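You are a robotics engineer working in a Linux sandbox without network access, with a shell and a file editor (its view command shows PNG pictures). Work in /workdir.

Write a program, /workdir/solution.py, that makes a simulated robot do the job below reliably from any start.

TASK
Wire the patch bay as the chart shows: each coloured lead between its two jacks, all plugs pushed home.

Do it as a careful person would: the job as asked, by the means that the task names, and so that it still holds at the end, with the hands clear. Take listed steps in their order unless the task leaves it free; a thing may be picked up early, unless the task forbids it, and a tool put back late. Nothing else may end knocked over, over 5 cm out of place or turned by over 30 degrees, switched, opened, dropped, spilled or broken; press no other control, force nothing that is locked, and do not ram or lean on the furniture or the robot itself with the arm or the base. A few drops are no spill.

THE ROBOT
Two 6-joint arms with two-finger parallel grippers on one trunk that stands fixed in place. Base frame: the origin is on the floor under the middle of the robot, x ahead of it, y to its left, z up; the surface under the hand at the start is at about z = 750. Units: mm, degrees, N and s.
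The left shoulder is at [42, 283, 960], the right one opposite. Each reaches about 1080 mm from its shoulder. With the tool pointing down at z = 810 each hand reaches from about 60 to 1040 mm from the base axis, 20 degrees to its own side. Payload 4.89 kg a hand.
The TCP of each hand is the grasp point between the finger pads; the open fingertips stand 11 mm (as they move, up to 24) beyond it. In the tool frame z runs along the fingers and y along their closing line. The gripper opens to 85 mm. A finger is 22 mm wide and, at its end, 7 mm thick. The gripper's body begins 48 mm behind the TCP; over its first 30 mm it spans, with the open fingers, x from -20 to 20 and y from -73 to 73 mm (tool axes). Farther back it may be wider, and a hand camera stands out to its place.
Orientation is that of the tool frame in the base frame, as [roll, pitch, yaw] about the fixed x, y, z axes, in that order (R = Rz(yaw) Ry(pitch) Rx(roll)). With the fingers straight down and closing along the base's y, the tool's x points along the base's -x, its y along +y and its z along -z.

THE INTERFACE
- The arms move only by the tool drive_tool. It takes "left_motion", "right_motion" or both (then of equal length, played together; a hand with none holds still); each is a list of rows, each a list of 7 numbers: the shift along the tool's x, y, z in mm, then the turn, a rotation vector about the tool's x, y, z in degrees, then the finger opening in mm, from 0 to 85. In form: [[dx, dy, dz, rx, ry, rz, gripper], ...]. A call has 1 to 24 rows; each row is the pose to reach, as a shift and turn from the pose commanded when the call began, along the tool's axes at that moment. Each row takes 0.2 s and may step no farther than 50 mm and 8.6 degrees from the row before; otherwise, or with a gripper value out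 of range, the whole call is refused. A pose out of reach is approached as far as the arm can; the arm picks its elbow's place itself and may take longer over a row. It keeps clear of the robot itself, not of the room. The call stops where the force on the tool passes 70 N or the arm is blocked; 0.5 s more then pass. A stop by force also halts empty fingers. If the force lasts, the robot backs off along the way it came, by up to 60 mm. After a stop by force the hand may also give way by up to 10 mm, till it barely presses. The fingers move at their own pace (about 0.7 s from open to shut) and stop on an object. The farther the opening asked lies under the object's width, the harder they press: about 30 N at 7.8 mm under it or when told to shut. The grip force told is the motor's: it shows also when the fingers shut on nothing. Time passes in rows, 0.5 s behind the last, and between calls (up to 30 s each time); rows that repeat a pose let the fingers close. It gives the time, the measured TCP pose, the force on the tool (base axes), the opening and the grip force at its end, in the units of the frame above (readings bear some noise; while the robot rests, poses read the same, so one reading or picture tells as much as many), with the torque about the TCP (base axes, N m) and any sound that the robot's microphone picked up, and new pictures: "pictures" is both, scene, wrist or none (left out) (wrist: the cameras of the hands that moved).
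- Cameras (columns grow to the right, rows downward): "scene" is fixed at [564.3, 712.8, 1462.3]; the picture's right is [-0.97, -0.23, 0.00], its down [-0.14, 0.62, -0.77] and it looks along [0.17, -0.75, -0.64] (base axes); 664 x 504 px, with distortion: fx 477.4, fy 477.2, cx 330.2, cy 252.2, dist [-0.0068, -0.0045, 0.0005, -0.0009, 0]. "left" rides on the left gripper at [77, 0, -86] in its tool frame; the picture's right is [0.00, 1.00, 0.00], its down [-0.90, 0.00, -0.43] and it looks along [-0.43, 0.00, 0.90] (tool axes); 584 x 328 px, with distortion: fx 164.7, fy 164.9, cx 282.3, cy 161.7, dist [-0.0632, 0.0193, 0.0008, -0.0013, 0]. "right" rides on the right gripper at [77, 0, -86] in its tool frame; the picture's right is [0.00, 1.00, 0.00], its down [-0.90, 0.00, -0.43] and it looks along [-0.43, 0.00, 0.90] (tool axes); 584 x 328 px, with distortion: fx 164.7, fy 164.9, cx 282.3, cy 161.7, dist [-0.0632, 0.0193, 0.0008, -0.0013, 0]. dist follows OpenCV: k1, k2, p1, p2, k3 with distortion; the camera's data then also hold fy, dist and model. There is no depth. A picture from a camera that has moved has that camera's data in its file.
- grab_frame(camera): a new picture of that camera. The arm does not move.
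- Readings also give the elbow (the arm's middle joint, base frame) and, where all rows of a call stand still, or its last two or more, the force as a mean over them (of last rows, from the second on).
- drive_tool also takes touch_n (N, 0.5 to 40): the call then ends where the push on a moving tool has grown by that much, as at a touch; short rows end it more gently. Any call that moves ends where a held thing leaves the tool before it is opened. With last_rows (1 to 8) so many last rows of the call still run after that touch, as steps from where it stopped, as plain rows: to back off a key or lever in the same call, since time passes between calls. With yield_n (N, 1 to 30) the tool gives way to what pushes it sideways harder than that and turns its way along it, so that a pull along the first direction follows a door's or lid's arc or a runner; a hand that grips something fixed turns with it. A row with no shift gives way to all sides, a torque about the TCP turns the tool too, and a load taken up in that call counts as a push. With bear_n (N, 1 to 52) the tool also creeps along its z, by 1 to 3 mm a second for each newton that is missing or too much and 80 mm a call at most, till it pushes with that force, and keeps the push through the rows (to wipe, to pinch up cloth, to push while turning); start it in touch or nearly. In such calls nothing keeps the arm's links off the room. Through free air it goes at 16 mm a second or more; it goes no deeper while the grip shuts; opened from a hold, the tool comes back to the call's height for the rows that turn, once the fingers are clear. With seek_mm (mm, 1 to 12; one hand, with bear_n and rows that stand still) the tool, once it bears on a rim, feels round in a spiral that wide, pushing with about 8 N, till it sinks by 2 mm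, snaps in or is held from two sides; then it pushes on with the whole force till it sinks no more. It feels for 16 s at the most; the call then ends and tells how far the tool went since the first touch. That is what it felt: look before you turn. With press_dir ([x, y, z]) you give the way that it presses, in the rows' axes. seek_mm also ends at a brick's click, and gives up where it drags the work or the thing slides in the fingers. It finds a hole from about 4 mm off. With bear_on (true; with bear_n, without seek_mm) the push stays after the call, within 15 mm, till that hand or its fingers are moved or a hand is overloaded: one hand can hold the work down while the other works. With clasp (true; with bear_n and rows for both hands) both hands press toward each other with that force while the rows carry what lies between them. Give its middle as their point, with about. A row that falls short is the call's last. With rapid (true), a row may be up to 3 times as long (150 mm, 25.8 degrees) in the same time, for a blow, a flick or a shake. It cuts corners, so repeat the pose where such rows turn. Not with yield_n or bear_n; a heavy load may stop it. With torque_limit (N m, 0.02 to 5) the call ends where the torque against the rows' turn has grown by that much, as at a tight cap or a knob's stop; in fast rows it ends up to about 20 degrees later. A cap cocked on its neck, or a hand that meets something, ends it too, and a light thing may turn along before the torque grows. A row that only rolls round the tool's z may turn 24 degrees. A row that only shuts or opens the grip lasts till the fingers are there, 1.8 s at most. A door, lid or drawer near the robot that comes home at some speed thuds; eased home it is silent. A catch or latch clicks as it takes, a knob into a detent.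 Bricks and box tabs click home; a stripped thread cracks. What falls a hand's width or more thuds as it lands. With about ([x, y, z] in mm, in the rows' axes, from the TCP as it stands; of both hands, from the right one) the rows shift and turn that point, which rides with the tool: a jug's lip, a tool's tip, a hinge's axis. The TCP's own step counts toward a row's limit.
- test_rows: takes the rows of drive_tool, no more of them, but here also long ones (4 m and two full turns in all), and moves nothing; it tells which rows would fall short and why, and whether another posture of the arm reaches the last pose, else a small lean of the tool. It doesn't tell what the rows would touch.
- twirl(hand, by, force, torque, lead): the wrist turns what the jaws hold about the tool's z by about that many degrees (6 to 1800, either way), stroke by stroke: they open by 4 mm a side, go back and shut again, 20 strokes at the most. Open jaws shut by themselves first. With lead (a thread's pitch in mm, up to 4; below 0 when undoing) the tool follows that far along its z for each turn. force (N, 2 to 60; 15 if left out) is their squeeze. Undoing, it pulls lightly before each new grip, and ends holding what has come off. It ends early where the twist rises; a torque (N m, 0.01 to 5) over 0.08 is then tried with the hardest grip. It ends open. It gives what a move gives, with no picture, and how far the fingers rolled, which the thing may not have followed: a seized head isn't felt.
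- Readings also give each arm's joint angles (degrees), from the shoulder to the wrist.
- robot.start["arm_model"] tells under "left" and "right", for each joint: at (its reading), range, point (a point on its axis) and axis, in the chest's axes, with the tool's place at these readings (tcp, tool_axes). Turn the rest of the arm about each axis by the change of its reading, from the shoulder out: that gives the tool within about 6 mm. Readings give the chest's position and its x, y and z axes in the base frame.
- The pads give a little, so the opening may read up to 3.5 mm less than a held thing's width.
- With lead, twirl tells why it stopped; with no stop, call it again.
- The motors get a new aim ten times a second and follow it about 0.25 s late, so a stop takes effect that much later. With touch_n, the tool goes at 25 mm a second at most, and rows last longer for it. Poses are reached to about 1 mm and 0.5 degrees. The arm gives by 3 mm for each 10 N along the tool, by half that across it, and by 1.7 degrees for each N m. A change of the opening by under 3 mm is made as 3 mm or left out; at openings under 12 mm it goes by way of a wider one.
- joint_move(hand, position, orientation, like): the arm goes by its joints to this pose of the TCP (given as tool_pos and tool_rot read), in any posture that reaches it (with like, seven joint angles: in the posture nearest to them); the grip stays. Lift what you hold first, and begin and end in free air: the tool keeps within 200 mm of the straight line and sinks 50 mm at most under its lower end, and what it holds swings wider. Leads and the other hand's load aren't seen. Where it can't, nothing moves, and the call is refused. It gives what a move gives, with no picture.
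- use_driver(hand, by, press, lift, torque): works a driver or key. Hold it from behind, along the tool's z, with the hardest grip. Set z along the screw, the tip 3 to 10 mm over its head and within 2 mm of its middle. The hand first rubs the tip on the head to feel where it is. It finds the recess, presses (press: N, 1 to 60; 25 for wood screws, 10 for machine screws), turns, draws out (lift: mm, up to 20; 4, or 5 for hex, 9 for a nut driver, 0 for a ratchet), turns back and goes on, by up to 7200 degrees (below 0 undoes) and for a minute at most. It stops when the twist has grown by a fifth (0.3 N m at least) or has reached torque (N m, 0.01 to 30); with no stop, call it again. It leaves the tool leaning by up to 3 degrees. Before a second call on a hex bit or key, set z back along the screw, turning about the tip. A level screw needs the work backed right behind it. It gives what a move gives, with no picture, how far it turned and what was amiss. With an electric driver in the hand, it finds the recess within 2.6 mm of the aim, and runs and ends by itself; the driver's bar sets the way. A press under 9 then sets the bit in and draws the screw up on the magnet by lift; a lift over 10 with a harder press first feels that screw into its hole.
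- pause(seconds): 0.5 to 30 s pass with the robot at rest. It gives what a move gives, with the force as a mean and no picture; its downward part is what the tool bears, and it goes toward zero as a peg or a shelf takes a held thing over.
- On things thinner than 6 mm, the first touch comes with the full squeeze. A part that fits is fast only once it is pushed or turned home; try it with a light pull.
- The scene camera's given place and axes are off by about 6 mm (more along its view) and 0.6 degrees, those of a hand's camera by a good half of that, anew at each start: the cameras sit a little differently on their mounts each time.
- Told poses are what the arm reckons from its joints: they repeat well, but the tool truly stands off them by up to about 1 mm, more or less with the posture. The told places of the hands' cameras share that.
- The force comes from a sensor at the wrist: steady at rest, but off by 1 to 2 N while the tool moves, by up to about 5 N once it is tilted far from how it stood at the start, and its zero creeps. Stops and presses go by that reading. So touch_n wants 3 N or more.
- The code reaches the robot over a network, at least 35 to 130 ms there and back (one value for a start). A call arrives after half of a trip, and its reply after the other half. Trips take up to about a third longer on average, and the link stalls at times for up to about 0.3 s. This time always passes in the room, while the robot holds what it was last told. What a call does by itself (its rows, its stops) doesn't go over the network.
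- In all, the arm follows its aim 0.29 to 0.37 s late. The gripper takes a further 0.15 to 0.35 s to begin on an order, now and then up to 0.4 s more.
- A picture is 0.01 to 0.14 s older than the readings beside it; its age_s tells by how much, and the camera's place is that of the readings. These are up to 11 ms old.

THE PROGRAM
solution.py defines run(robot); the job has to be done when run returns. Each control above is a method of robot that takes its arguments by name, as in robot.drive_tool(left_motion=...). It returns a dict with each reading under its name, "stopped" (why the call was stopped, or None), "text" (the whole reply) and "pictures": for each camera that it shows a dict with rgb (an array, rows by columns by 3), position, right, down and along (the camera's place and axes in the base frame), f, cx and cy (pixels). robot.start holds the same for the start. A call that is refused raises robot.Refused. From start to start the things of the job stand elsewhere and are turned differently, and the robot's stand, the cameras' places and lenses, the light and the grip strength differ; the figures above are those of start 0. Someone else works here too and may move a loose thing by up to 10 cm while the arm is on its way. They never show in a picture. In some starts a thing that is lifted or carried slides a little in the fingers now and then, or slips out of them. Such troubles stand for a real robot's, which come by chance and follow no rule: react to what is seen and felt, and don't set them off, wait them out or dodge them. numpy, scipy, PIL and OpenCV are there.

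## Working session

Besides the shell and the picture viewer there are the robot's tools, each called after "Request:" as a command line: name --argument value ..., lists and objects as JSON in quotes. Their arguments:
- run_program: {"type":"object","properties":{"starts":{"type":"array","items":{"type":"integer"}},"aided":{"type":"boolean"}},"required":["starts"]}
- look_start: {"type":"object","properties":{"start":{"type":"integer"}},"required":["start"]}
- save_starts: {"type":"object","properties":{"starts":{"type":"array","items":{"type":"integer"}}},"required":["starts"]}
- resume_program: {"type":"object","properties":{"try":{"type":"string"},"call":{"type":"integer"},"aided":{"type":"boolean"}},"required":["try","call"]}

Start 0 reads:
time_s: 0.0
left_tool_pos: [635.5, 207.6, 1040.4]
left_tool_rot: [180.0, 0.0, 180.0]
left_ft_force: [0.0, 0.0, 0.0]
left_ft_torque: [0.0, 0.0, 0.0]
left_gripper_width: 85.1
left_grasp_force: 0.0
left_joint angles: [7.6, 15.9, 0.0, 86.8, 102.7, 90.0, 7.6]
left_elbow: [174.0, 398.2, 1369.0]
right_tool_pos: [558.4, -324.2, 1050.4]
right_tool_rot: [-180.0, 0.0, 180.0]
right_ft_force: [0.0, 0.0, 0.0]
right_ft_torque: [0.0, 0.0, 0.0]
right_gripper_width: 85.1
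right_grasp_force: 0.0
right_joint angles: [-4.4, 1.2, 0.0, 102.5, 103.7, 90.0, -4.4]
right_elbow: [69.0, -414.0, 1385.1]
chest position: [0.0, -0.2, 960.0]
chest axes: [[1.0, 0.0, 0.0], [0.0, 1.0, 0.0], [0.0, 0.0, 1.0]]
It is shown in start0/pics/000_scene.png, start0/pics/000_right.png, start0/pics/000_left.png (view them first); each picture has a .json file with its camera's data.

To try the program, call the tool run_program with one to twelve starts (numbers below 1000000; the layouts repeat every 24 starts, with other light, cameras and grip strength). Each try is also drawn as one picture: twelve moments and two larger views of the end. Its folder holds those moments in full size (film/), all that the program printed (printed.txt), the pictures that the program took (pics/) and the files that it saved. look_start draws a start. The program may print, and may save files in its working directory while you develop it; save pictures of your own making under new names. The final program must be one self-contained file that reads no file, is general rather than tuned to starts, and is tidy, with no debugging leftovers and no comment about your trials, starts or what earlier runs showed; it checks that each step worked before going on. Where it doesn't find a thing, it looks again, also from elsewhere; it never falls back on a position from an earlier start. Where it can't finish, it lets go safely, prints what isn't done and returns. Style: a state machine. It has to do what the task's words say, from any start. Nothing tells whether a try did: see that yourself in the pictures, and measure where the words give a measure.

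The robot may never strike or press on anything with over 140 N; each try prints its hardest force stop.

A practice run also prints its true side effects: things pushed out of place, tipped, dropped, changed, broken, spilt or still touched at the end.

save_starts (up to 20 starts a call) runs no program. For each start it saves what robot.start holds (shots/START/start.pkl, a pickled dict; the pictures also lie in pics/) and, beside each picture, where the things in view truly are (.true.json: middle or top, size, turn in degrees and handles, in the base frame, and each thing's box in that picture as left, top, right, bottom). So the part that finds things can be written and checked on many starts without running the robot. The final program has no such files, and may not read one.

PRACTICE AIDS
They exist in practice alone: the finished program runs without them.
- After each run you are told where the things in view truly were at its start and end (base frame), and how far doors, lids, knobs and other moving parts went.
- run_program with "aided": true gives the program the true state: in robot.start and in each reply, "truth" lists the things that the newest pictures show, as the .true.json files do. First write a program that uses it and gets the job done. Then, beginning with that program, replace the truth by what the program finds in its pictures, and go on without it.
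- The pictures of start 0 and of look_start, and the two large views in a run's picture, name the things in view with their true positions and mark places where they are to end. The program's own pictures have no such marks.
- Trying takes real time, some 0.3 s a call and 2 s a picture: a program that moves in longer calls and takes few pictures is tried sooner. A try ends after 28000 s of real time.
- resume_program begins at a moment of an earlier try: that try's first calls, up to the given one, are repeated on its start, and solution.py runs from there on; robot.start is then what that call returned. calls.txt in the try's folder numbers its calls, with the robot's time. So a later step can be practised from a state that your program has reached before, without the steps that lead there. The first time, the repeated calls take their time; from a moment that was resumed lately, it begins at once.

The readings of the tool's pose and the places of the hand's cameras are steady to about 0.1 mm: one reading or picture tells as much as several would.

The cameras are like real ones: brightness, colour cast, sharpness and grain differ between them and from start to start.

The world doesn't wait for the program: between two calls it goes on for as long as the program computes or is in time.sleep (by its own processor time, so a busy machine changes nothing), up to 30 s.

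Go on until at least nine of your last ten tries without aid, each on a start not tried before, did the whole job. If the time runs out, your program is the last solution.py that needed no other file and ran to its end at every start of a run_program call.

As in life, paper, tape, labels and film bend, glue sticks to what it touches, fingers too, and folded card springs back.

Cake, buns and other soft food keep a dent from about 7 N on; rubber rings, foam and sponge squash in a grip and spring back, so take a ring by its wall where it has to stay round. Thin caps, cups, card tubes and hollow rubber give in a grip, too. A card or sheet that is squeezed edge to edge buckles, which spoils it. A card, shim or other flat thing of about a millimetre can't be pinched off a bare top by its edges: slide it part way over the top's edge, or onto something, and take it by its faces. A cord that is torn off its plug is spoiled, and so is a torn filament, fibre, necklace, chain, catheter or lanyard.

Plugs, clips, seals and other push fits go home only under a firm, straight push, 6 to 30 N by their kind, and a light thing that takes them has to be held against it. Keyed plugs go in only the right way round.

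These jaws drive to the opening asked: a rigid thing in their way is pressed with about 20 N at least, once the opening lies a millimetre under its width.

```bash
cd /workdir; ls -laR . | head -50; cat start0/pics/*.json; nproc; python3 -c "import cv2, scipy, numpy; print(cv2.__version__, scipy.__version__, numpy.__version__)"; pip list 2>/dev/null
```

```text
.:
total 16
drwxr-xr-x  4 agent agent 4096 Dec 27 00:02 .
drwxr-xr-x 22 root  root  4096 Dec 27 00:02 ..
drwxr-xr-x  2 agent agent 4096 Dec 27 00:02 pics
drwxr-xr-x  3 agent agent 4096 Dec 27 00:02 start0

./pics:
total 8
drwxr-xr-x 2 agent agent 4096 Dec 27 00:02 .
drwxr-xr-x 4 agent agent 4096 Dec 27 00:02 ..

./start0:
total 12
drwxr-xr-x 3 agent agent 4096 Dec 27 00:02 .
drwxr-xr-x 4 agent agent 4096 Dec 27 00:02 ..
drwxr-xr-x 2 agent agent 4096 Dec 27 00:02 pics

./start0/pics:
total 1088
drwxr-xr-x 2 agent agent   4096 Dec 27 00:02 .
drwxr-xr-x 3 agent agent   4096 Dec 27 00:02 ..
-rw-r--r-- 1 agent agent    271 Jan  1  1970 000_left.json
-rw-r--r-- 1 agent agent 300861 Jan  1  1970 000_left.png
-rw-r--r-- 1 agent agent    274 Jan  1  1970 000_right.json
-rw-r--r-- 1 agent agent 245479 Jan  1  1970 000_right.png
-rw-r--r-- 1 agent agent    275 Jan  1  1970 000_scene.json
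-rw-r--r-- 1 agent agent 540721 Jan  1  1970 000_scene.png
{"position": [558.6, 206.6, 1126.7], "right": [-0.0006, 1.0, -0.0003], "down": [0.903, 0.0007, 0.4297], "along": [0.4297, 0.0001, -0.903], "f": 164.7, "cx": 282.3, "cy": 161.7, "fy": 164.9, "dist": [-0.0632, 0.0193, 0.0008, -0.0013, 0], "model": "radial", "age_s": 0.029}{"position": [482.8, -323.5, 1136.9], "right": [-0.0007, 1.0, -0.0001], "down": [0.9028, 0.0007, 0.4301], "along": [0.4301, 0.0001, -0.9028], "f": 164.7, "cx": 282.3, "cy": 161.7, "fy": 164.9, "dist": [-0.0632, 0.0193, 0.0008, -0.0013, 0], "model": "radial", "age_s": 0.022}{"position": [564.3, 712.8, 1462.3], "right": [-0.974, -0.2265, 0.0], "down": [-0.144, 0.6193, -0.7718], "along": [0.1749, -0.7518, -0.6358], "f": 477.4, "cx": 330.2, "cy": 252.2, "fy": 477.2, "dist": [-0.0068, -0.0045, 0.0005, -0.0009, 0], "model": "radial", "age_s": 0.055}2
4.12.0 1.16.1 2.3.5
```

View /workdir/start0/pics/000_scene.png

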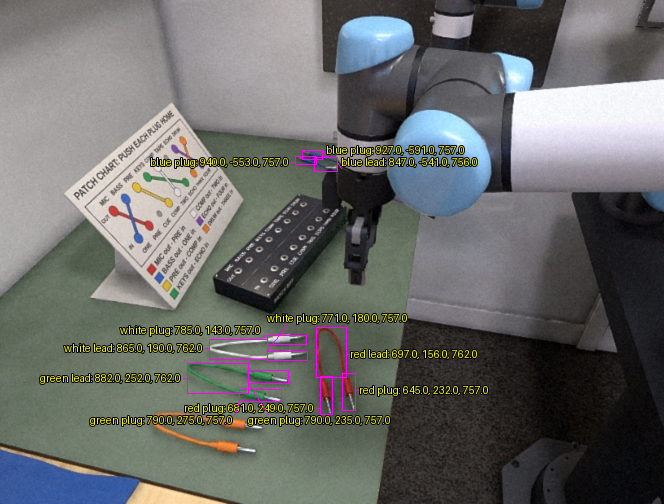

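View /workdir/start0/pics/000_right.png

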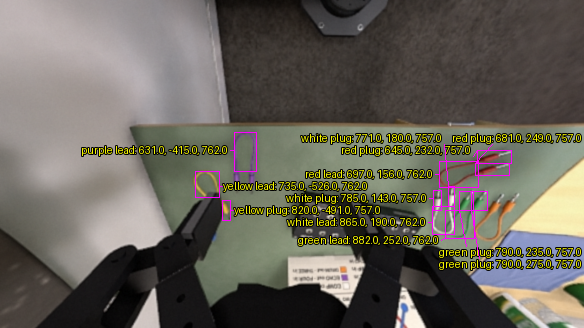

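View /workdir/start0/pics/000_left.png

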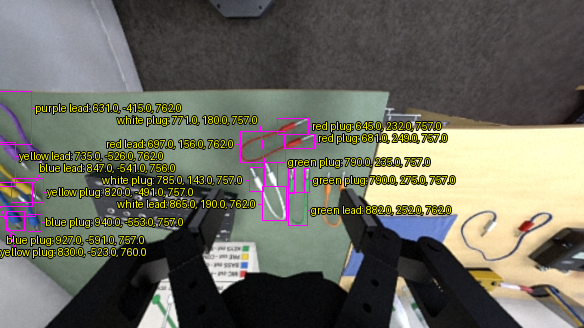

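Request:
save_starts --starts '[0,1,2,3,4,5,6,7,8,9,10,11]'

```text
shots/0: start.pkl, pics/000_scene.true.json, pics/000_right.true.json, pics/000_left.true.json
shots/1: start.pkl, pics/000_scene.true.json, pics/000_right.true.json, pics/000_left.true.json
shots/2: start.pkl, pics/000_scene.true.json, pics/000_right.true.json, pics/000_left.true.json
shots/3: start.pkl, pics/000_scene.true.json, pics/000_right.true.json, pics/000_left.true.json
shots/4: start.pkl, pics/000_scene.true.json, pics/000_right.true.json, pics/000_left.true.json
shots/5: start.pkl, pics/000_scene.true.json, pics/000_right.true.json, pics/000_left.true.json
shots/6: start.pkl, pics/000_scene.true.json, pics/000_right.true.json, pics/000_left.true.json
shots/7: start.pkl, pics/000_scene.true.json, pics/000_right.true.json, pics/000_left.true.json
shots/8: start.pkl, pics/000_scene.true.json, pics/000_right.true.json, pics/000_left.true.json
shots/9: start.pkl, pics/000_scene.true.json, pics/000_right.true.json, pics/000_left.true.json
shots/10: start.pkl, pics/000_scene.true.json, pics/000_right.true.json, pics/000_left.true.json
shots/11: start.pkl, pics/000_scene.true.json, pics/000_right.true.json, pics/000_left.true.json
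```

```bash
cd /workdir; ls shots/0 shots/0/pics; cat shots/0/pics/000_scene.true.json; echo; python3 -c "
import pickle
s=pickle.load(open('shots/0/start.pkl','rb'))
for k,v in s.items():
    if k!='pictures': print(k, v)
for k,v in s['pictures'].items():
    print(k, {a:b for a,b in v.items() if a!='rgb'})
"
```

```text
shots/0:
pics
start.pkl

shots/0/pics:
000_left.json
000_left.png
000_left.true.json
000_right.json
000_right.png
000_right.true.json
000_scene.json
000_scene.png
000_scene.true.json
{"time_s": 0.0, "things": [{"name": "red lead", "centre": [697.0, 156.0, 762.0], "corners": [[696.0, 217.0, 757.0], [659.0, 200.0, 757.0], [702.0, 112.0, 759.0], [722.0, 122.0, 775.0]], "top_z": 777.0, "box": [316, 327, 346, 377]}, {"name": "red plug", "centre": [645.0, 232.0, 757.0], "size": [14.0, 14.0, 74.0], "yaw": -157.0, "tilt": 90, "foot_top_z": [749.0, 765.0], "box": [342, 373, 355, 410]}, {"name": "red plug", "centre": [681.0, 249.0, 757.0], "size": [14.0, 14.0, 74.0], "yaw": -156.0, "tilt": 90, "foot_top_z": [749.0, 765.0], "box": [320, 376, 332, 414]}, {"name": "blue lead", "centre": [847.0, -541.0, 756.0], "corners": [[806.0, -516.0, 755.0], [800.0, -540.0, 755.0], [894.0, -580.0, 757.0], [907.0, -541.0, 757.0]], "top_z": 757.0, "box": [314, 157, 337, 171]}, {"name": "blue plug", "centre": [940.0, -553.0, 757.0], "size": [14.0, 14.0, 74.0], "yaw": 68.0, "tilt": 90, "foot_top_z": [749.0, 765.0], "box": [295, 156, 316, 164]}, {"name": "blue plug", "centre": [927.0, -591.0, 757.0], "size": [14.0, 14.0, 74.0], "yaw": 71.0, "tilt": 90, "foot_top_z": [749.0, 765.0], "box": [302, 150, 322, 159]}, {"name": "yellow lead", "centre": [735.0, -526.0, 762.0], "corners": [[786.0, -499.0, 757.0], [690.0, -521.0, 758.0], [693.0, -542.0, 774.0], [796.0, -532.0, 759.0]], "top_z":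 777.0}, {"name": "yellow plug", "centre": [820.0, -491.0, 757.0], "size": [14.0, 14.0, 74.0], "yaw": 102.0, "tilt": 90, "foot_top_z": [749.0, 765.0]}, {"name": "yellow plug", "centre": [830.0, -523.0, 760.0], "size": [14.0, 14.0, 74.0], "yaw": 96.0, "tilt": 92, "foot_top_z": [750.0, 769.0]}, {"name": "green lead", "centre": [882.0, 252.0, 762.0], "corners": [[825.0, 275.0, 757.0], [825.0, 235.0, 757.0], [927.0, 240.0, 760.0], [925.0, 262.0, 776.0]], "top_z": 778.0, "box": [187, 363, 248, 393]}, {"name": "green plug", "centre": [790.0, 235.0, 757.0], "size": [14.0, 14.0, 74.0], "yaw": -91.0, "tilt": 90, "foot_top_z": [749.0, 765.0], "box": [248, 370, 288, 383]}, {"name": "green plug", "centre": [790.0, 275.0, 757.0], "size": [14.0, 14.0, 74.0], "yaw": -91.0, "tilt": 90, "foot_top_z": [749.0, 765.0], "box": [239, 389, 281, 401]}, {"name": "white lead", "centre": [865.0, 190.0, 762.0], "corners": [[902.0, 214.0, 776.0], [804.0, 192.0, 757.0], [818.0, 154.0, 757.0], [912.0, 194.0, 760.0]], "top_z": 778.0, "box": [209, 339, 267, 359]}, {"name": "white plug", "centre": [785.0, 143.0, 757.0], "size": [14.0, 14.0, 74.0], "yaw": -71.0, "tilt": 90, "foot_top_z": [749.0, 765.0], "box": [267, 335, 306, 344]}, {"name": "white plug", "centre": [771.0, 180.0, 757.0], "size": [14.0, 14.0, 74.0], "yaw": -71.0, "tilt": 90, "foot_top_z": [749.0, 765.0], "box": [267, 351, 307, 360]}, {"name": "purple lead", "centre": [631.0, -415.0, 762.0], "corners": [[590.0, -396.0, 758.0], [586.0, -417.0, 774.0], [686.0, -443.0, 757.0], [689.0, -403.0, 757.0]], "top_z": 778.0}]}
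stopped None
text time_s: 0.0
left_tool_pos: [635.5, 207.6, 1040.4]
left_tool_rot: [180.0, 0.0, 180.0]
left_ft_force: [0.0, 0.0, 0.0]
left_ft_torque: [0.0, 0.0, 0.0]
left_gripper_width: 85.1
left_grasp_force: 0.0
left_joint angles: [7.6, 15.9, 0.0, 86.8, 102.7, 90.0, 7.6]
left_elbow: [174.0, 398.2, 1369.0]
right_tool_pos: [558.4, -324.2, 1050.4]
right_tool_rot: [-180.0, 0.0, 180.0]
right_ft_force: [0.0, 0.0, 0.0]
right_ft_torque: [0.0, 0.0, 0.0]
right_gripper_width: 85.1
right_grasp_force: 0.0
right_joint angles: [-4.4, 1.2, 0.0, 102.5, 103.7, 90.0, -4.4]
right_elbow: [69.0, -414.0, 1385.1]
chest position: [0.0, -0.2, 960.0]
chest axes: [[1.0, 0.0, 0.0], [0.0, 1.0, 0.0], [0.0, 0.0, 1.0]]
time_s 0.0
left_tool_pos [635.5, 207.6, 1040.4]
left_tool_rot [180.0, 0.0, 180.0]
left_ft_force [0.0, 0.0, 0.0]
left_ft_torque [0.0, 0.0, 0.0]
left_gripper_width 85.1
left_grasp_force 0.0
left_joint angles [7.6, 15.9, 0.0, 86.8, 102.7, 90.0, 7.6]
left_elbow [174.0, 398.2, 1369.0]
right_tool_pos [558.4, -324.2, 1050.4]
right_tool_rot [-180.0, 0.0, 180.0]
right_ft_force [0.0, 0.0, 0.0]
right_ft_torque [0.0, 0.0, 0.0]
right_gripper_width 85.1
right_grasp_force 0.0
right_joint angles [-4.4, 1.2, 0.0, 102.5, 103.7, 90.0, -4.4]
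right_elbow [69.0, -414.0, 1385.1]
chest position [0.0, -0.2, 960.0]
chest axes [[1.0, 0.0, 0.0], [0.0, 1.0, 0.0], [0.0, 0.0, 1.0]]
arm_model {'left': {'at': [7.63, 15.9, 0.0, 86.83, 102.71, 90.0, 7.63], 'range': [[-170.0, 170.0], [-95.0, 112.0], [0.0, 0.0], [2.0, 164.0], [-66.0, 273.0], [-170.0, 170.0], [-175.0, 175.0]], 'point': [[60.0, 420.0, 0.0], [41.7, 283.2, 0.0], [41.7, 283.2, 0.0], [174.5, 397.6, 408.7], [553.4, 346.8, 322.4], [536.6, 221.0, 322.4], [635.7, 207.7, 222.4]], 'axis': [[0.0, 0.0, -1.0], [0.1328, 0.9911, 0.0], [0.0, 0.0, 0.0], [0.1328, 0.9911, 0.0], [-0.1328, -0.9911, 0.0], [0.9911, -0.1328, -0.0003], [0.0003, 0.0, 1.0]], 'slides': [False, False, False, False, False, False, False], 'tcp': [635.6, 207.7, 80.3], 'tool_axes': [[-1.0, 0.0001, 0.0003], [0.0001, 1.0, 0.0], [-0.0003, 0.0, -1.0]]}, 'right': {'at': [-4.45, 1.17, 0.0, 102.5, 103.67, 90.0, -4.45], 'range': [[-170.0, 170.0], [-95.0, 112.0], [0.0, 0.0], [2.0, 164.0], [-66.0, 273.0], [-170.0, 170.0], [-175.0, 175.0]], 'point': [[60.0, -420.0, 0.0], [70.7, -282.4, 0.0], [70.7, -282.4, 0.0], [69.2, -413.7, 424.9], [448.9, -443.2, 332.3], [458.8, -316.6, 332.3], [558.5, -324.4, 232.3]], 'axis': [[0.0, 0.0, 1.0], [0.0776, 0.997, 0.0], [0.0, 0.0, 0.0], [0.0776, 0.997, 0.0], [-0.0776, -0.997, 0.0], [-0.997, 0.0776, -0.0001], [0.0001, 0.0001, -1.0]], 'slides': [False, False, False, False, False, False, False], 'tcp': [558.5, -324.4, 90.2], 'tool_axes': [[-1.0, 0.0, -0.0001], [0.0, 1.0, 0.0001], [0.0001, 0.0001, -1.0]]}}
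scene {'position': array([ 564.3,  712.8, 1462.3]), 'right': array([-0.974 , -0.2265,  0.    ]), 'down': array([-0.144 ,  0.6193, -0.7718]), 'along': array([ 0.1749, -0.7518, -0.6358]), 'f': 477.4, 'cx': 330.2, 'cy': 252.2, 'fy': 477.2, 'dist': array([-0.0068, -0.0045,  0.0005, -0.0009,  0.    ]), 'model': 'radial', 'age_s': 0.055}
right {'position': array([ 482.8, -323.5, 1136.9]), 'right': array([-7.e-04,  1.e+00, -1.e-04]), 'down': array([9.028e-01, 7.000e-04, 4.301e-01]), 'along': array([ 4.301e-01,  1.000e-04, -9.028e-01]), 'f': 164.7, 'cx': 282.3, 'cy': 161.7, 'fy': 164.9, 'dist': array([-0.0632,  0.0193,  0.0008, -0.0013,  0.    ]), 'model': 'radial', 'age_s': 0.022}
left {'position': array([ 558.6,  206.6, 1126.7]), 'right': array([-6.e-04,  1.e+00, -3.e-04]), 'down': array([9.030e-01, 7.000e-04, 4.297e-01]), 'along': array([ 4.297e-01,  1.000e-04, -9.030e-01]), 'f': 164.7, 'cx': 282.3, 'cy': 161.7, 'fy': 164.9, 'dist': array([-0.0632,  0.0193,  0.0008, -0.0013,  0.    ]), 'model': 'radial', 'age_s': 0.029}
```

Request:
save_starts --starts '[12,13,14,15,16,17,18,19,20,21,22,23]'

```text
shots/12: start.pkl, pics/000_scene.true.json, pics/000_right.true.json, pics/000_left.true.json
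shots/13: start.pkl, pics/000_scene.true.json, pics/000_right.true.json, pics/000_left.true.json
shots/14: start.pkl, pics/000_scene.true.json, pics/000_right.true.json, pics/000_left.true.json
shots/15: start.pkl, pics/000_scene.true.json, pics/000_right.true.json, pics/000_left.true.json
shots/16: start.pkl, pics/000_scene.true.json, pics/000_right.true.json, pics/000_left.true.json
shots/17: start.pkl, pics/000_scene.true.json, pics/000_right.true.json, pics/000_left.true.json
shots/18: start.pkl, pics/000_scene.true.json, pics/000_right.true.json, pics/000_left.true.json
shots/19: start.pkl, pics/000_scene.true.json, pics/000_right.true.json, pics/000_left.true.json
shots/20: start.pkl, pics/000_scene.true.json, pics/000_right.true.json, pics/000_left.true.json
shots/21: start.pkl, pics/000_scene.true.json, pics/000_right.true.json, pics/000_left.true.json
shots/22: start.pkl, pics/000_scene.true.json, pics/000_right.true.json, pics/000_left.true.json
shots/23: start.pkl, pics/000_scene.true.json, pics/000_right.true.json, pics/000_left.true.json
```

```bash
cd /workdir; mkdir -p tmp; cat > tmp/mont.py <<'E'
import cv2, numpy as np, sys
def mont(ims, nc):
    h=max(i.shape[0] for i in ims); w=max(i.shape[1] for i in ims)
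    nr=(len(ims)+nc-1)//nc
    o=np.zeros((nr*h,nc*w,3),np.uint8)
    for k,i in enumerate(ims):
        o[(k//nc)*h:(k//nc)*h+i.shape[0],(k%nc)*w:(k%nc)*w+i.shape[1]]=i
    return o
E
python3 -c "
import sys; sys.path.insert(0,'tmp')
from mont import *
for j in range(4):
    ims=[]
    for s in range(j*6,j*6+6):
        i=cv2.imread(f'shots/{s}/pics/000_scene.png'); cv2.putText(i,str(s),(5,25),0,0.8,(0,255,255),2); ims.append(i)
    cv2.imwrite(f'tmp/m{j}.png',mont(ims,3))
"
```

```text
(no output)
```

View /workdir/tmp/m0.png

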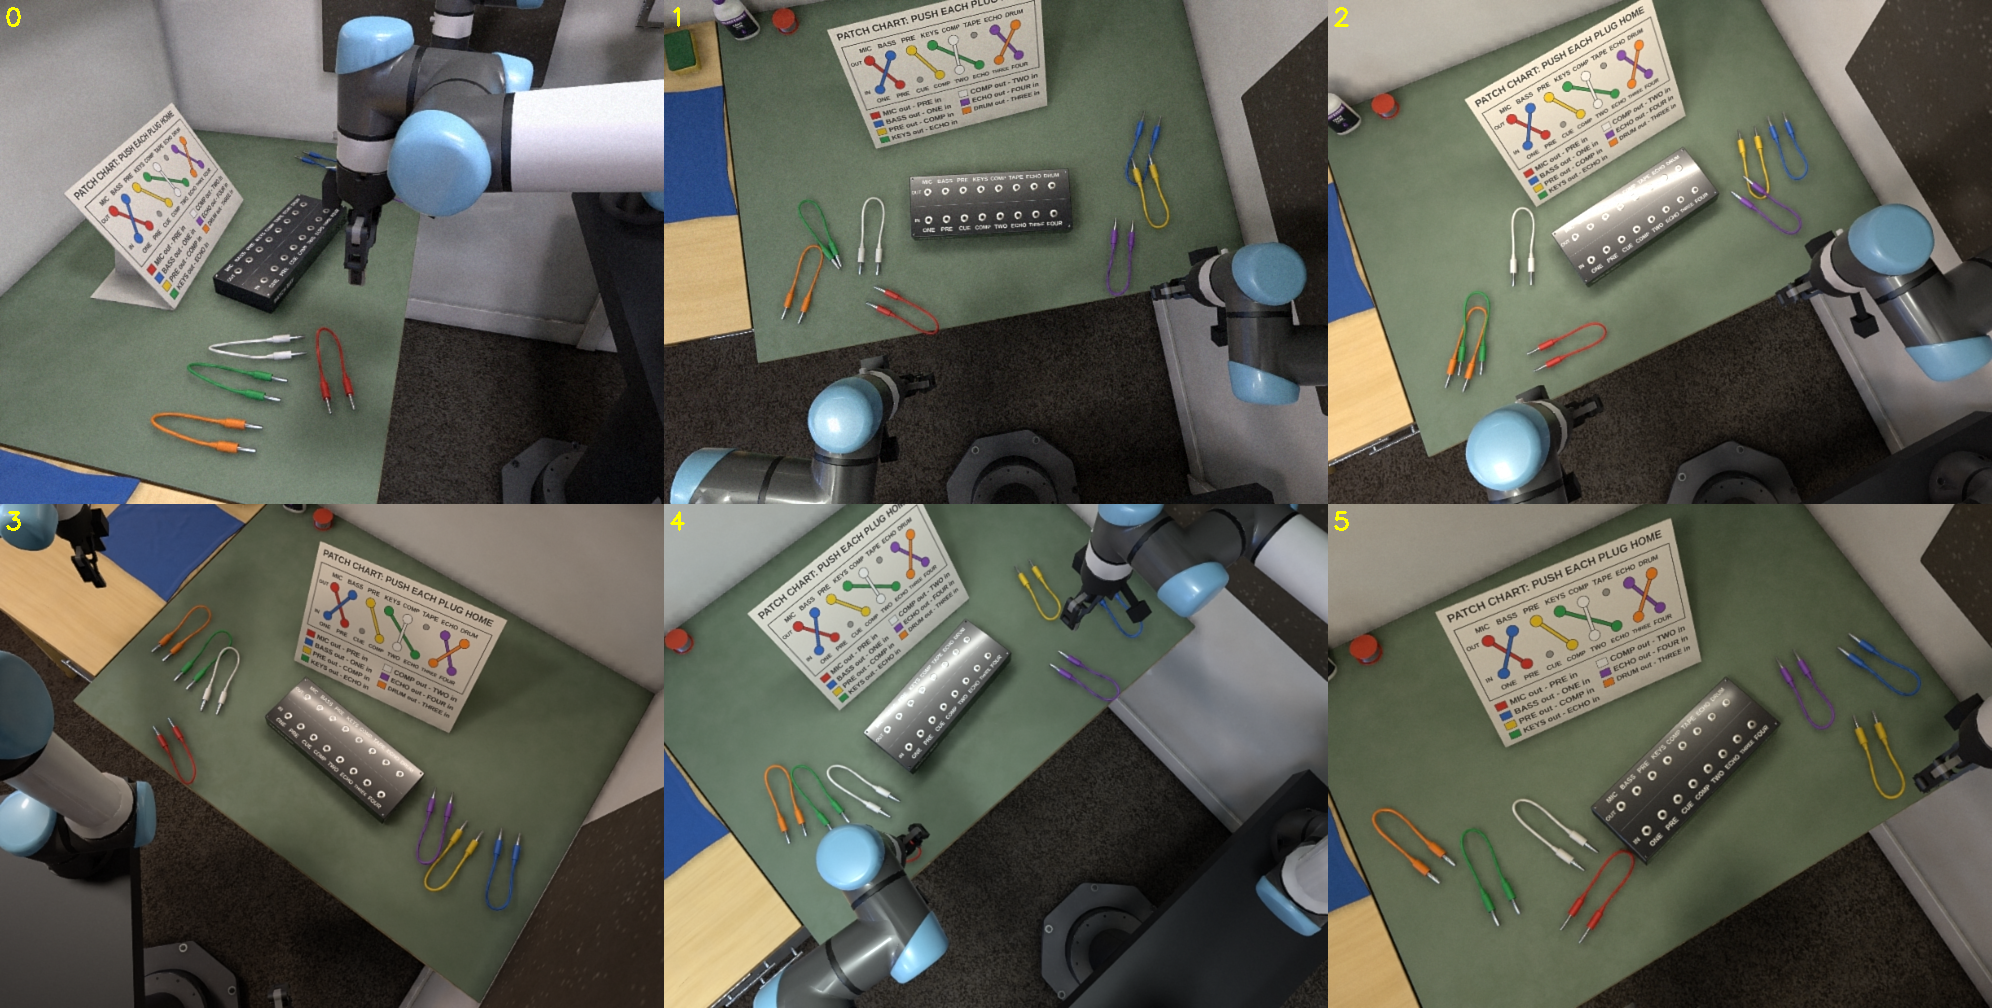

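View /workdir/tmp/m1.png

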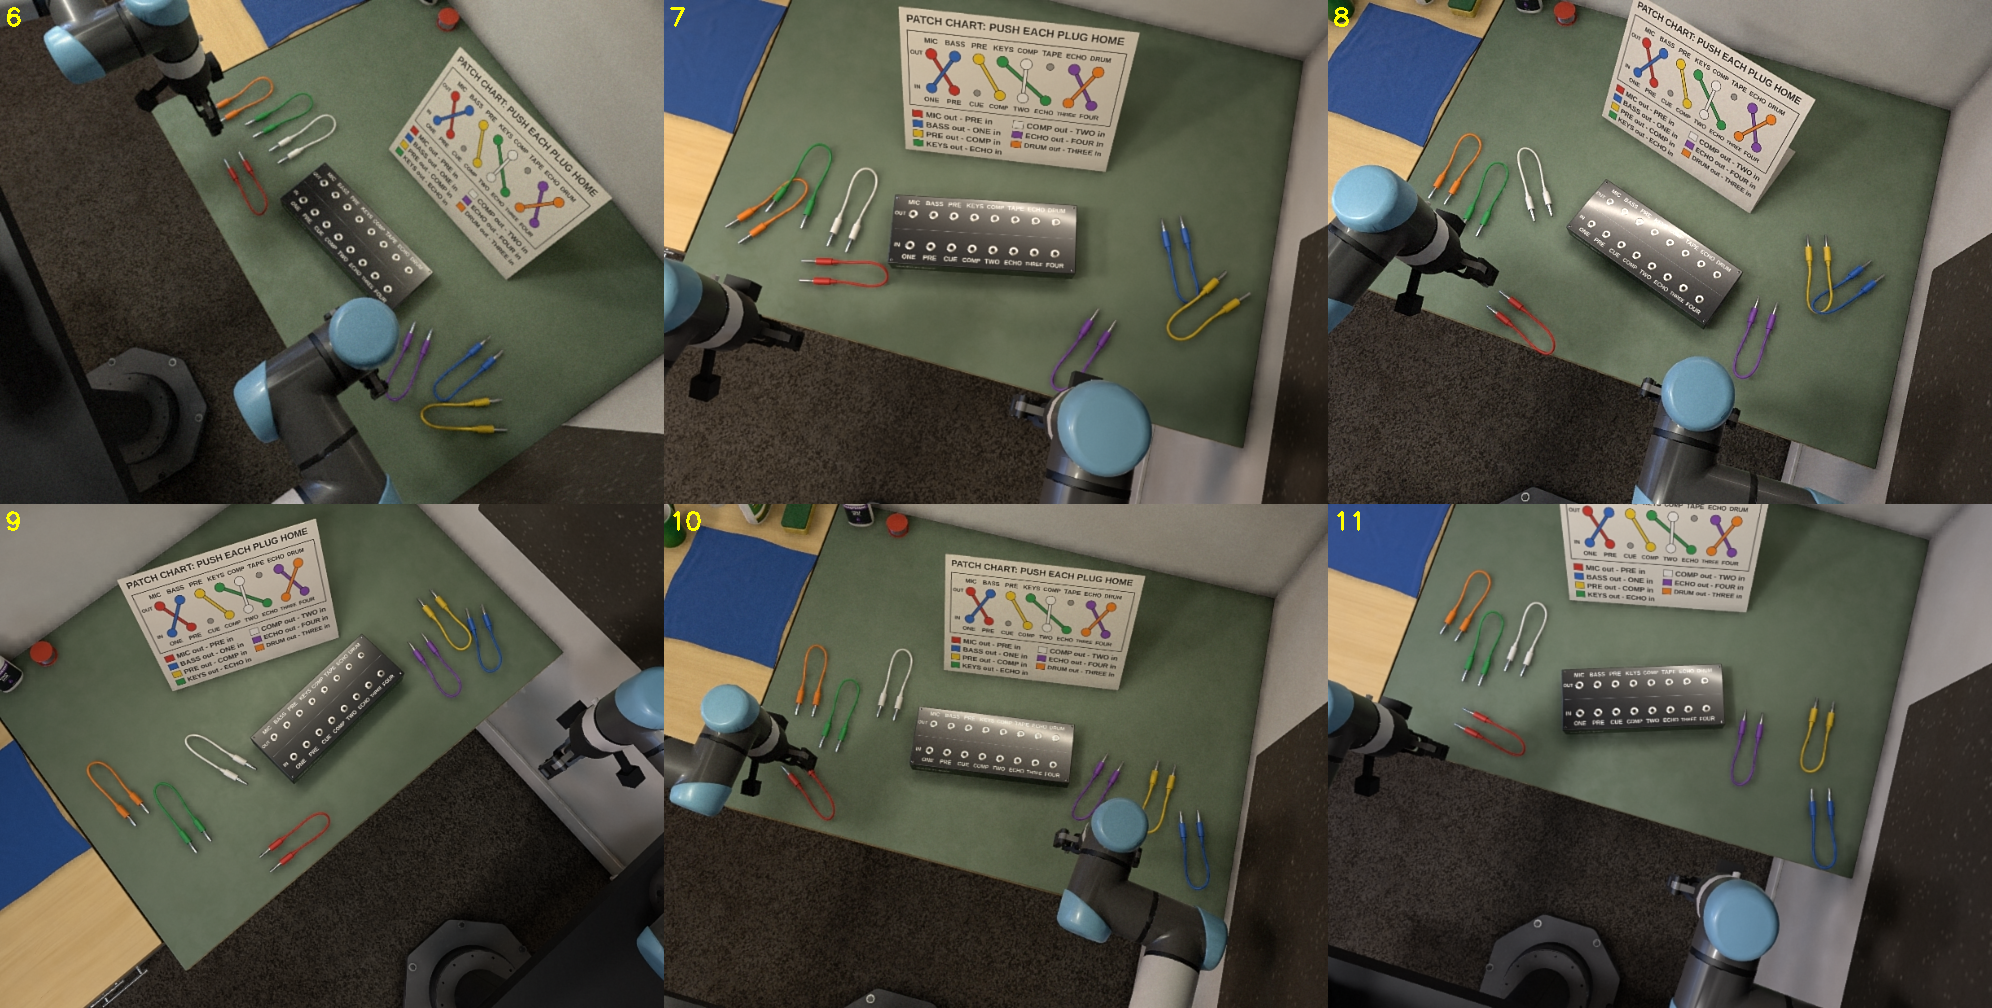

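View /workdir/tmp/m2.png

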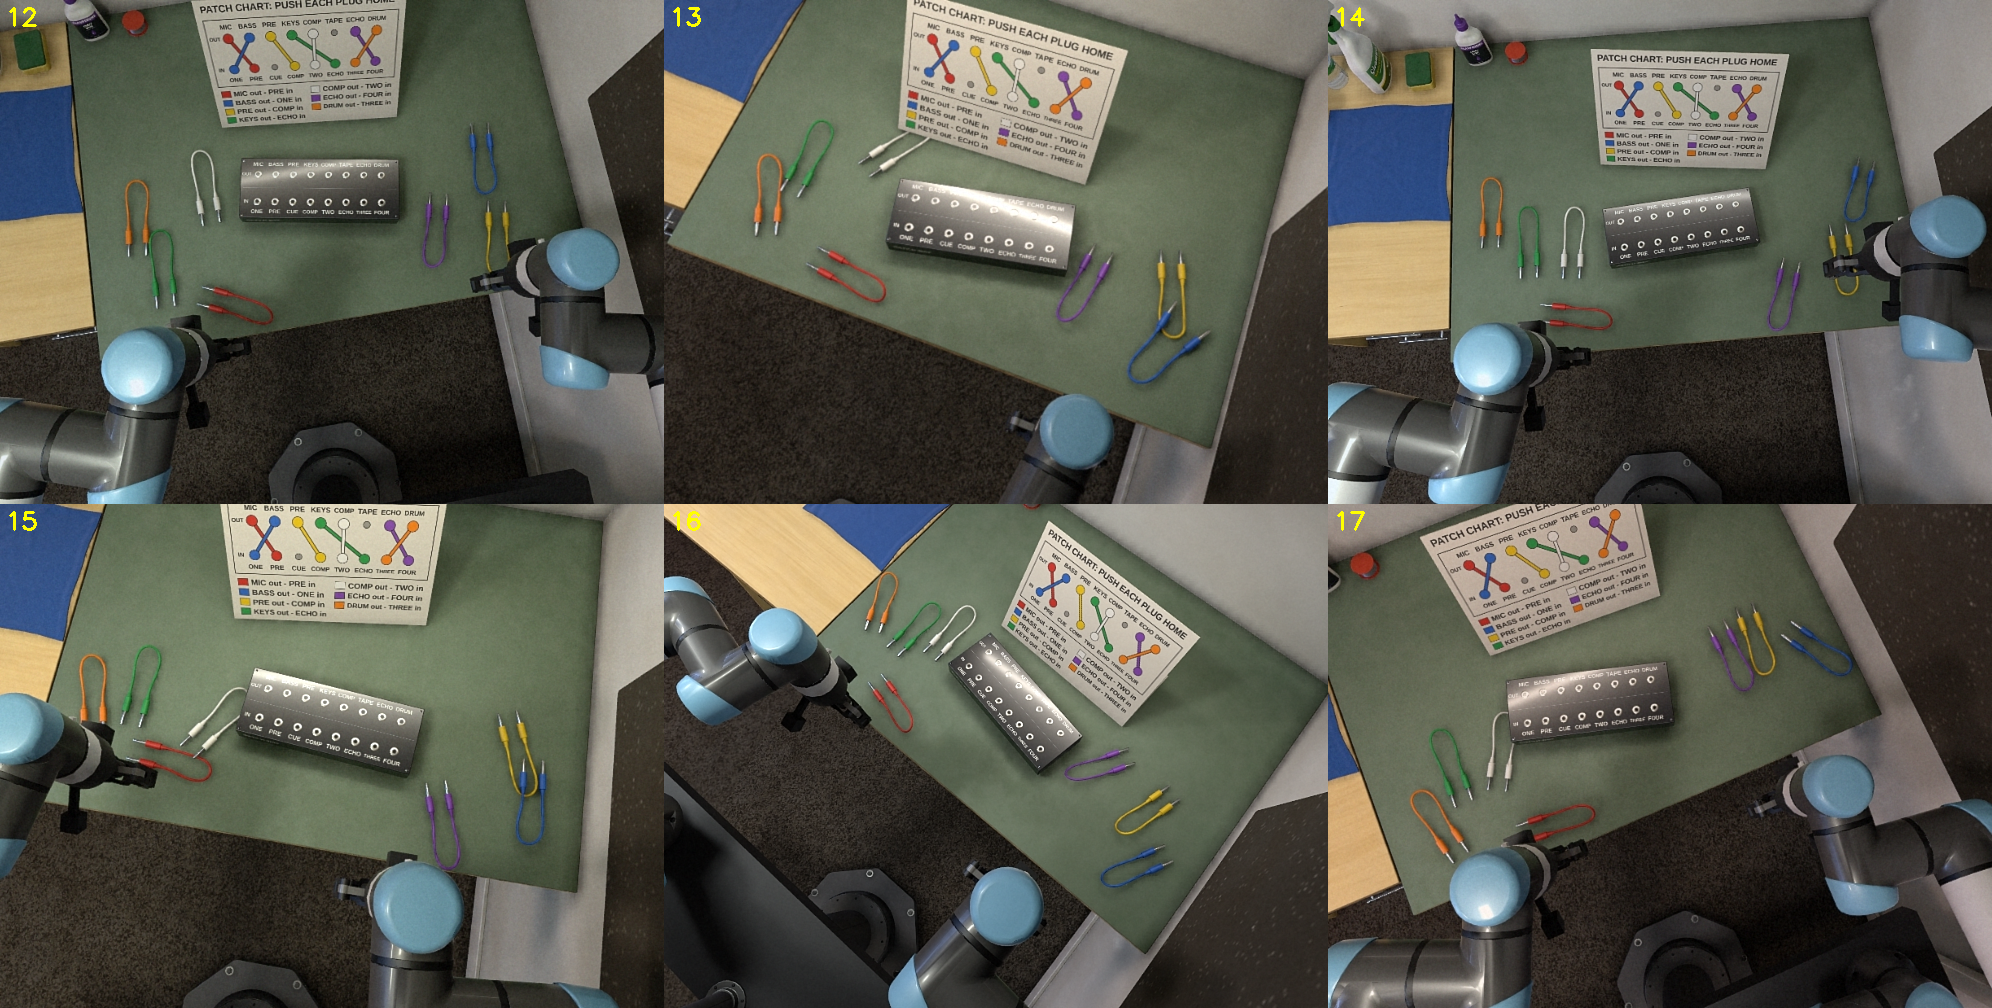

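View /workdir/tmp/m3.png

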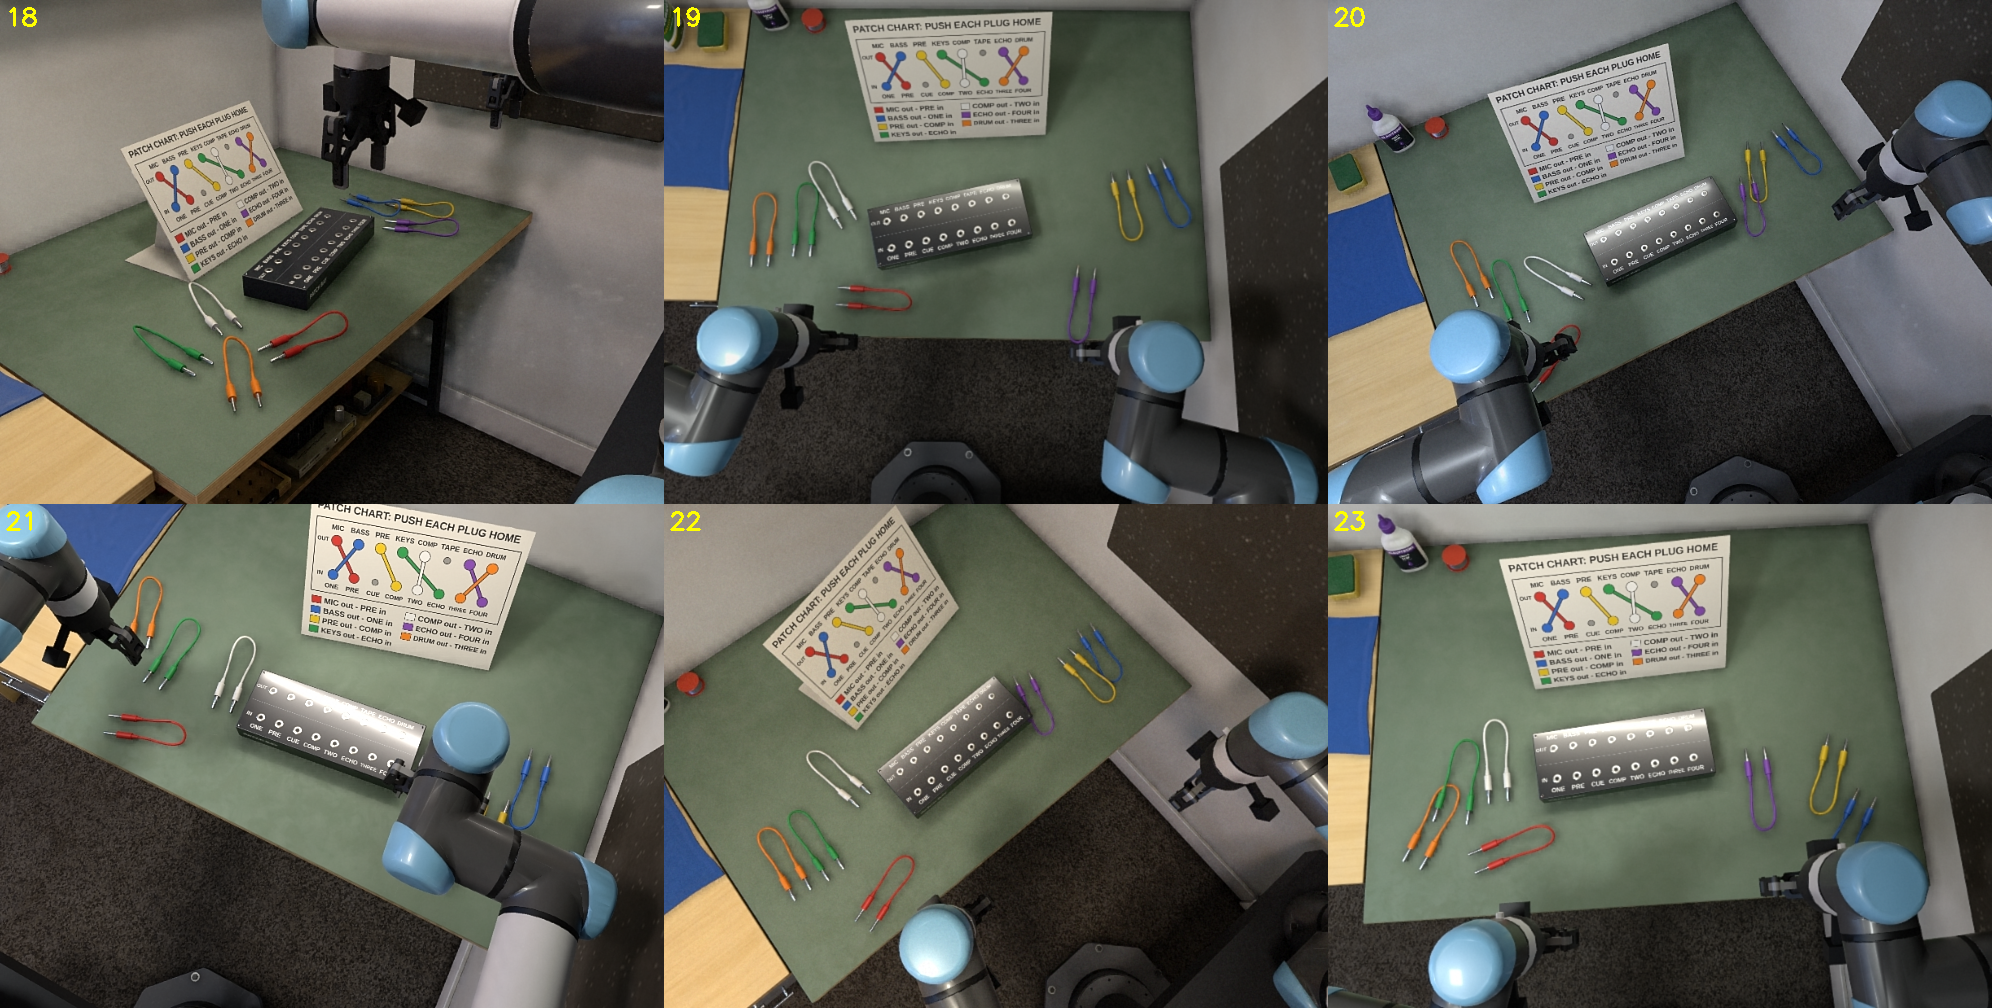

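```bash
cd /workdir; python3 -c "
import json
for s in [1,7]:
    d=json.load(open(f'shots/{s}/pics/000_scene.true.json'))
    print([k for k in d])
    for t in d['things']: print(t)
import collections
c=collections.Counter()
for s in range(24):
  for cam in ['scene','left','right']:
    d=json.load(open(f'shots/{s}/pics/000_{cam}.true.json'))
    for t in d['things']: c[t['name']]+=1
print(c)
"
```

```text
['time_s', 'things']
{'name': 'red lead', 'centre': [651.0, 119.0, 762.0], 'corners': [[670.0, 175.0, 757.0], [615.0, 93.0, 759.0], [634.0, 81.0, 775.0], [702.0, 152.0, 757.0]], 'top_z': 777.0, 'box': [231, 299, 275, 335]}
{'name': 'red plug', 'centre': [690.0, 203.0, 757.0], 'size': [14.0, 14.0, 74.0], 'yaw': 144.0, 'tilt': 90, 'foot_top_z': [749.0, 765.0], 'box': [201, 301, 231, 317]}
{'name': 'red plug', 'centre': [722.0, 180.0, 757.0], 'size': [14.0, 14.0, 74.0], 'yaw': 144.0, 'tilt': 90, 'foot_top_z': [749.0, 765.0], 'box': [209, 286, 240, 301]}
{'name': 'blue lead', 'centre': [916.0, -446.0, 754.0], 'corners': [[885.0, -414.0, 753.0], [869.0, -440.0, 752.0], [958.0, -490.0, 757.0], [976.0, -454.0, 757.0]], 'top_z': 757.0, 'box': [461, 139, 491, 186]}
{'name': 'blue plug', 'centre': [1007.0, -470.0, 757.0], 'size': [14.0, 14.0, 74.0], 'yaw': 59.0, 'tilt': 90, 'foot_top_z': [750.0, 764.0], 'box': [471, 111, 482, 140]}
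{'name': 'blue plug', 'centre': [989.0, -506.0, 757.0], 'size': [14.0, 14.0, 74.0], 'yaw': 64.0, 'tilt': 90, 'foot_top_z': [750.0, 764.0], 'box': [487, 116, 498, 144]}
{'name': 'yellow lead', 'centre': [807.0, -459.0, 762.0], 'corners': [[862.0, -437.0, 759.0], [764.0, -447.0, 757.0], [762.0, -469.0, 773.0], [865.0, -478.0, 757.0]], 'top_z': 777.0, 'box': [476, 183, 505, 229]}
{'name': 'yellow plug', 'centre': [897.0, -435.0, 757.0], 'size': [14.0, 14.0, 74.0], 'yaw': 117.0, 'tilt': 88, 'foot_top_z': [748.0, 766.0], 'box': [467, 157, 478, 187]}
{'name': 'yellow plug', 'centre': [900.0, -475.0, 757.0], 'size': [14.0, 14.0, 74.0], 'yaw': 85.0, 'tilt': 91, 'foot_top_z': [748.0, 766.0], 'box': [483, 153, 495, 183]}
{'name': 'green lead', 'centre': [919.0, 322.0, 762.0], 'corners': [[960.0, 344.0, 774.0], [859.0, 315.0, 757.0], [871.0, 294.0, 757.0], [966.0, 327.0, 760.0]], 'top_z': 778.0, 'box': [134, 200, 166, 245]}
{'name': 'green plug', 'centre': [837.0, 286.0, 757.0], 'size': [14.0, 14.0, 74.0], 'yaw': -77.0, 'tilt': 90, 'foot_top_z': [749.0, 765.0], 'box': [164, 238, 179, 267]}
{'name': 'green plug', 'centre': [828.0, 298.0, 757.0], 'size': [14.0, 14.0, 74.0], 'yaw': -63.0, 'tilt': 90, 'foot_top_z': [749.0, 765.0], 'box': [156, 243, 177, 270]}
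{'name': 'white lead', 'centre': [895.0, 188.0, 762.0], 'corners': [[845.0, 223.0, 757.0], [837.0, 183.0, 757.0], [937.0, 166.0, 760.0], [940.0, 189.0, 776.0]], 'top_z': 778.0, 'box': [197, 197, 221, 243]}
{'name': 'white plug', 'centre': [803.0, 191.0, 757.0], 'size': [14.0, 14.0, 74.0], 'yaw': -103.0, 'tilt': 90, 'foot_top_z': [749.0, 765.0], 'box': [211, 243, 218, 275]}
{'name': 'white plug', 'centre': [811.0, 230.0, 757.0], 'size': [14.0, 14.0, 74.0], 'yaw': -103.0, 'tilt': 90, 'foot_top_z': [749.0, 765.0], 'box': [194, 242, 201, 275]}
{'name': 'purple lead', 'centre': [671.0, -344.0, 762.0], 'corners': [[635.0, -317.0, 758.0], [626.0, -336.0, 774.0], [719.0, -382.0, 757.0], [730.0, -344.0, 757.0]], 'top_z': 778.0, 'box': [443, 249, 467, 295]}
['time_s', 'things']
{'name': 'red lead', 'centre': [750.0, 134.0, 762.0], 'corners': [[760.0, 194.0, 757.0], [721.0, 185.0, 757.0], [746.0, 90.0, 759.0], [768.0, 96.0, 775.0]], 'top_z': 777.0, 'box': [172, 260, 224, 287]}
{'name': 'red plug', 'centre': [713.0, 219.0, 757.0], 'size': [14.0, 14.0, 74.0], 'yaw': -168.0, 'tilt': 90, 'foot_top_z': [749.0, 765.0], 'box': [135, 277, 173, 285]}
{'name': 'red plug', 'centre': [752.0, 228.0, 757.0], 'size': [14.0, 14.0, 74.0], 'yaw': -167.0, 'tilt': 90, 'foot_top_z': [749.0, 765.0], 'box': [137, 258, 174, 265]}
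{'name': 'blue lead', 'centre': [910.0, -480.0, 755.0], 'corners': [[954.0, -439.0, 757.0], [863.0, -490.0, 755.0], [877.0, -511.0, 753.0], [972.0, -476.0, 757.0]], 'top_z': 757.0, 'box': [504, 249, 535, 304]}
{'name': 'blue plug', 'centre': [986.0, -425.0, 757.0], 'size': [14.0, 14.0, 74.0], 'yaw': 112.0, 'tilt': 90, 'foot_top_z': [749.0, 765.0], 'box': [496, 218, 507, 253]}
{'name': 'blue plug', 'centre': [1004.0, -462.0, 757.0], 'size': [14.0, 14.0, 74.0], 'yaw': 113.0, 'tilt': 90, 'foot_top_z': [749.0, 765.0], 'box': [515, 215, 526, 250]}
{'name': 'yellow lead', 'centre': [828.0, -504.0, 760.0], 'corners': [[802.0, -466.0, 759.0], [786.0, -491.0, 769.0], [859.0, -560.0, 756.0], [886.0, -518.0, 759.0]], 'top_z': 769.0, 'box': [503, 294, 556, 341]}
{'name': 'yellow plug', 'centre': [915.0, -537.0, 757.0], 'size': [14.0, 14.0, 74.0], 'yaw': 62.0, 'tilt': 87, 'foot_top_z': [746.0, 768.0], 'box': [536, 270, 563, 296]}
{'name': 'yellow plug', 'centre': [885.0, -583.0, 759.0], 'size': [14.0, 14.0, 74.0], 'yaw': 37.0, 'tilt': 96, 'foot_top_z': [746.0, 772.0], 'box': [554, 292, 586, 315]}
{'name': 'green lead', 'centre': [938.0, 305.0, 763.0], 'corners': [[889.0, 346.0, 757.0], [878.0, 286.0, 757.0], [980.0, 286.0, 760.0], [981.0, 308.0, 778.0]], 'top_z': 781.0, 'box': [124, 143, 168, 196]}
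{'name': 'green plug', 'centre': [843.0, 286.0, 757.0], 'size': [14.0, 14.0, 74.0], 'yaw': -91.0, 'tilt': 90, 'foot_top_z': [749.0, 765.0], 'box': [136, 195, 152, 229]}
{'name': 'green plug', 'centre': [855.0, 357.0, 757.0], 'size': [14.0, 14.0, 74.0], 'yaw': -106.0, 'tilt': 90, 'foot_top_z': [749.0, 765.0], 'box': [101, 183, 126, 212]}
{'name': 'white lead', 'centre': [911.0, 194.0, 762.0], 'corners': [[856.0, 220.0, 757.0], [854.0, 180.0, 757.0], [956.0, 179.0, 760.0], [955.0, 202.0, 776.0]], 'top_z': 778.0, 'box': [176, 167, 214, 220]}
{'name': 'white plug', 'centre': [819.0, 182.0, 757.0], 'size': [14.0, 14.0, 74.0], 'yaw': -94.0, 'tilt': 90, 'foot_top_z': [749.0, 765.0], 'box': [181, 219, 197, 253]}
{'name': 'white plug', 'centre': [821.0, 222.0, 757.0], 'size': [14.0, 14.0, 74.0], 'yaw': -93.0, 'tilt': 90, 'foot_top_z': [749.0, 765.0], 'box': [162, 213, 179, 247]}
{'name': 'purple lead', 'centre': [679.0, -302.0, 762.0], 'corners': [[644.0, -273.0, 758.0], [634.0, -293.0, 774.0], [724.0, -342.0, 757.0], [738.0, -304.0, 757.0]], 'top_z': 778.0, 'box': [386, 339, 433, 392]}
Counter({'red plug': 144, 'blue plug': 144, 'yellow plug': 144, 'green plug': 144, 'white plug': 144, 'red lead': 72, 'blue lead': 72, 'yellow lead': 72, 'green lead': 72, 'white lead': 72, 'purple lead': 72})
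```

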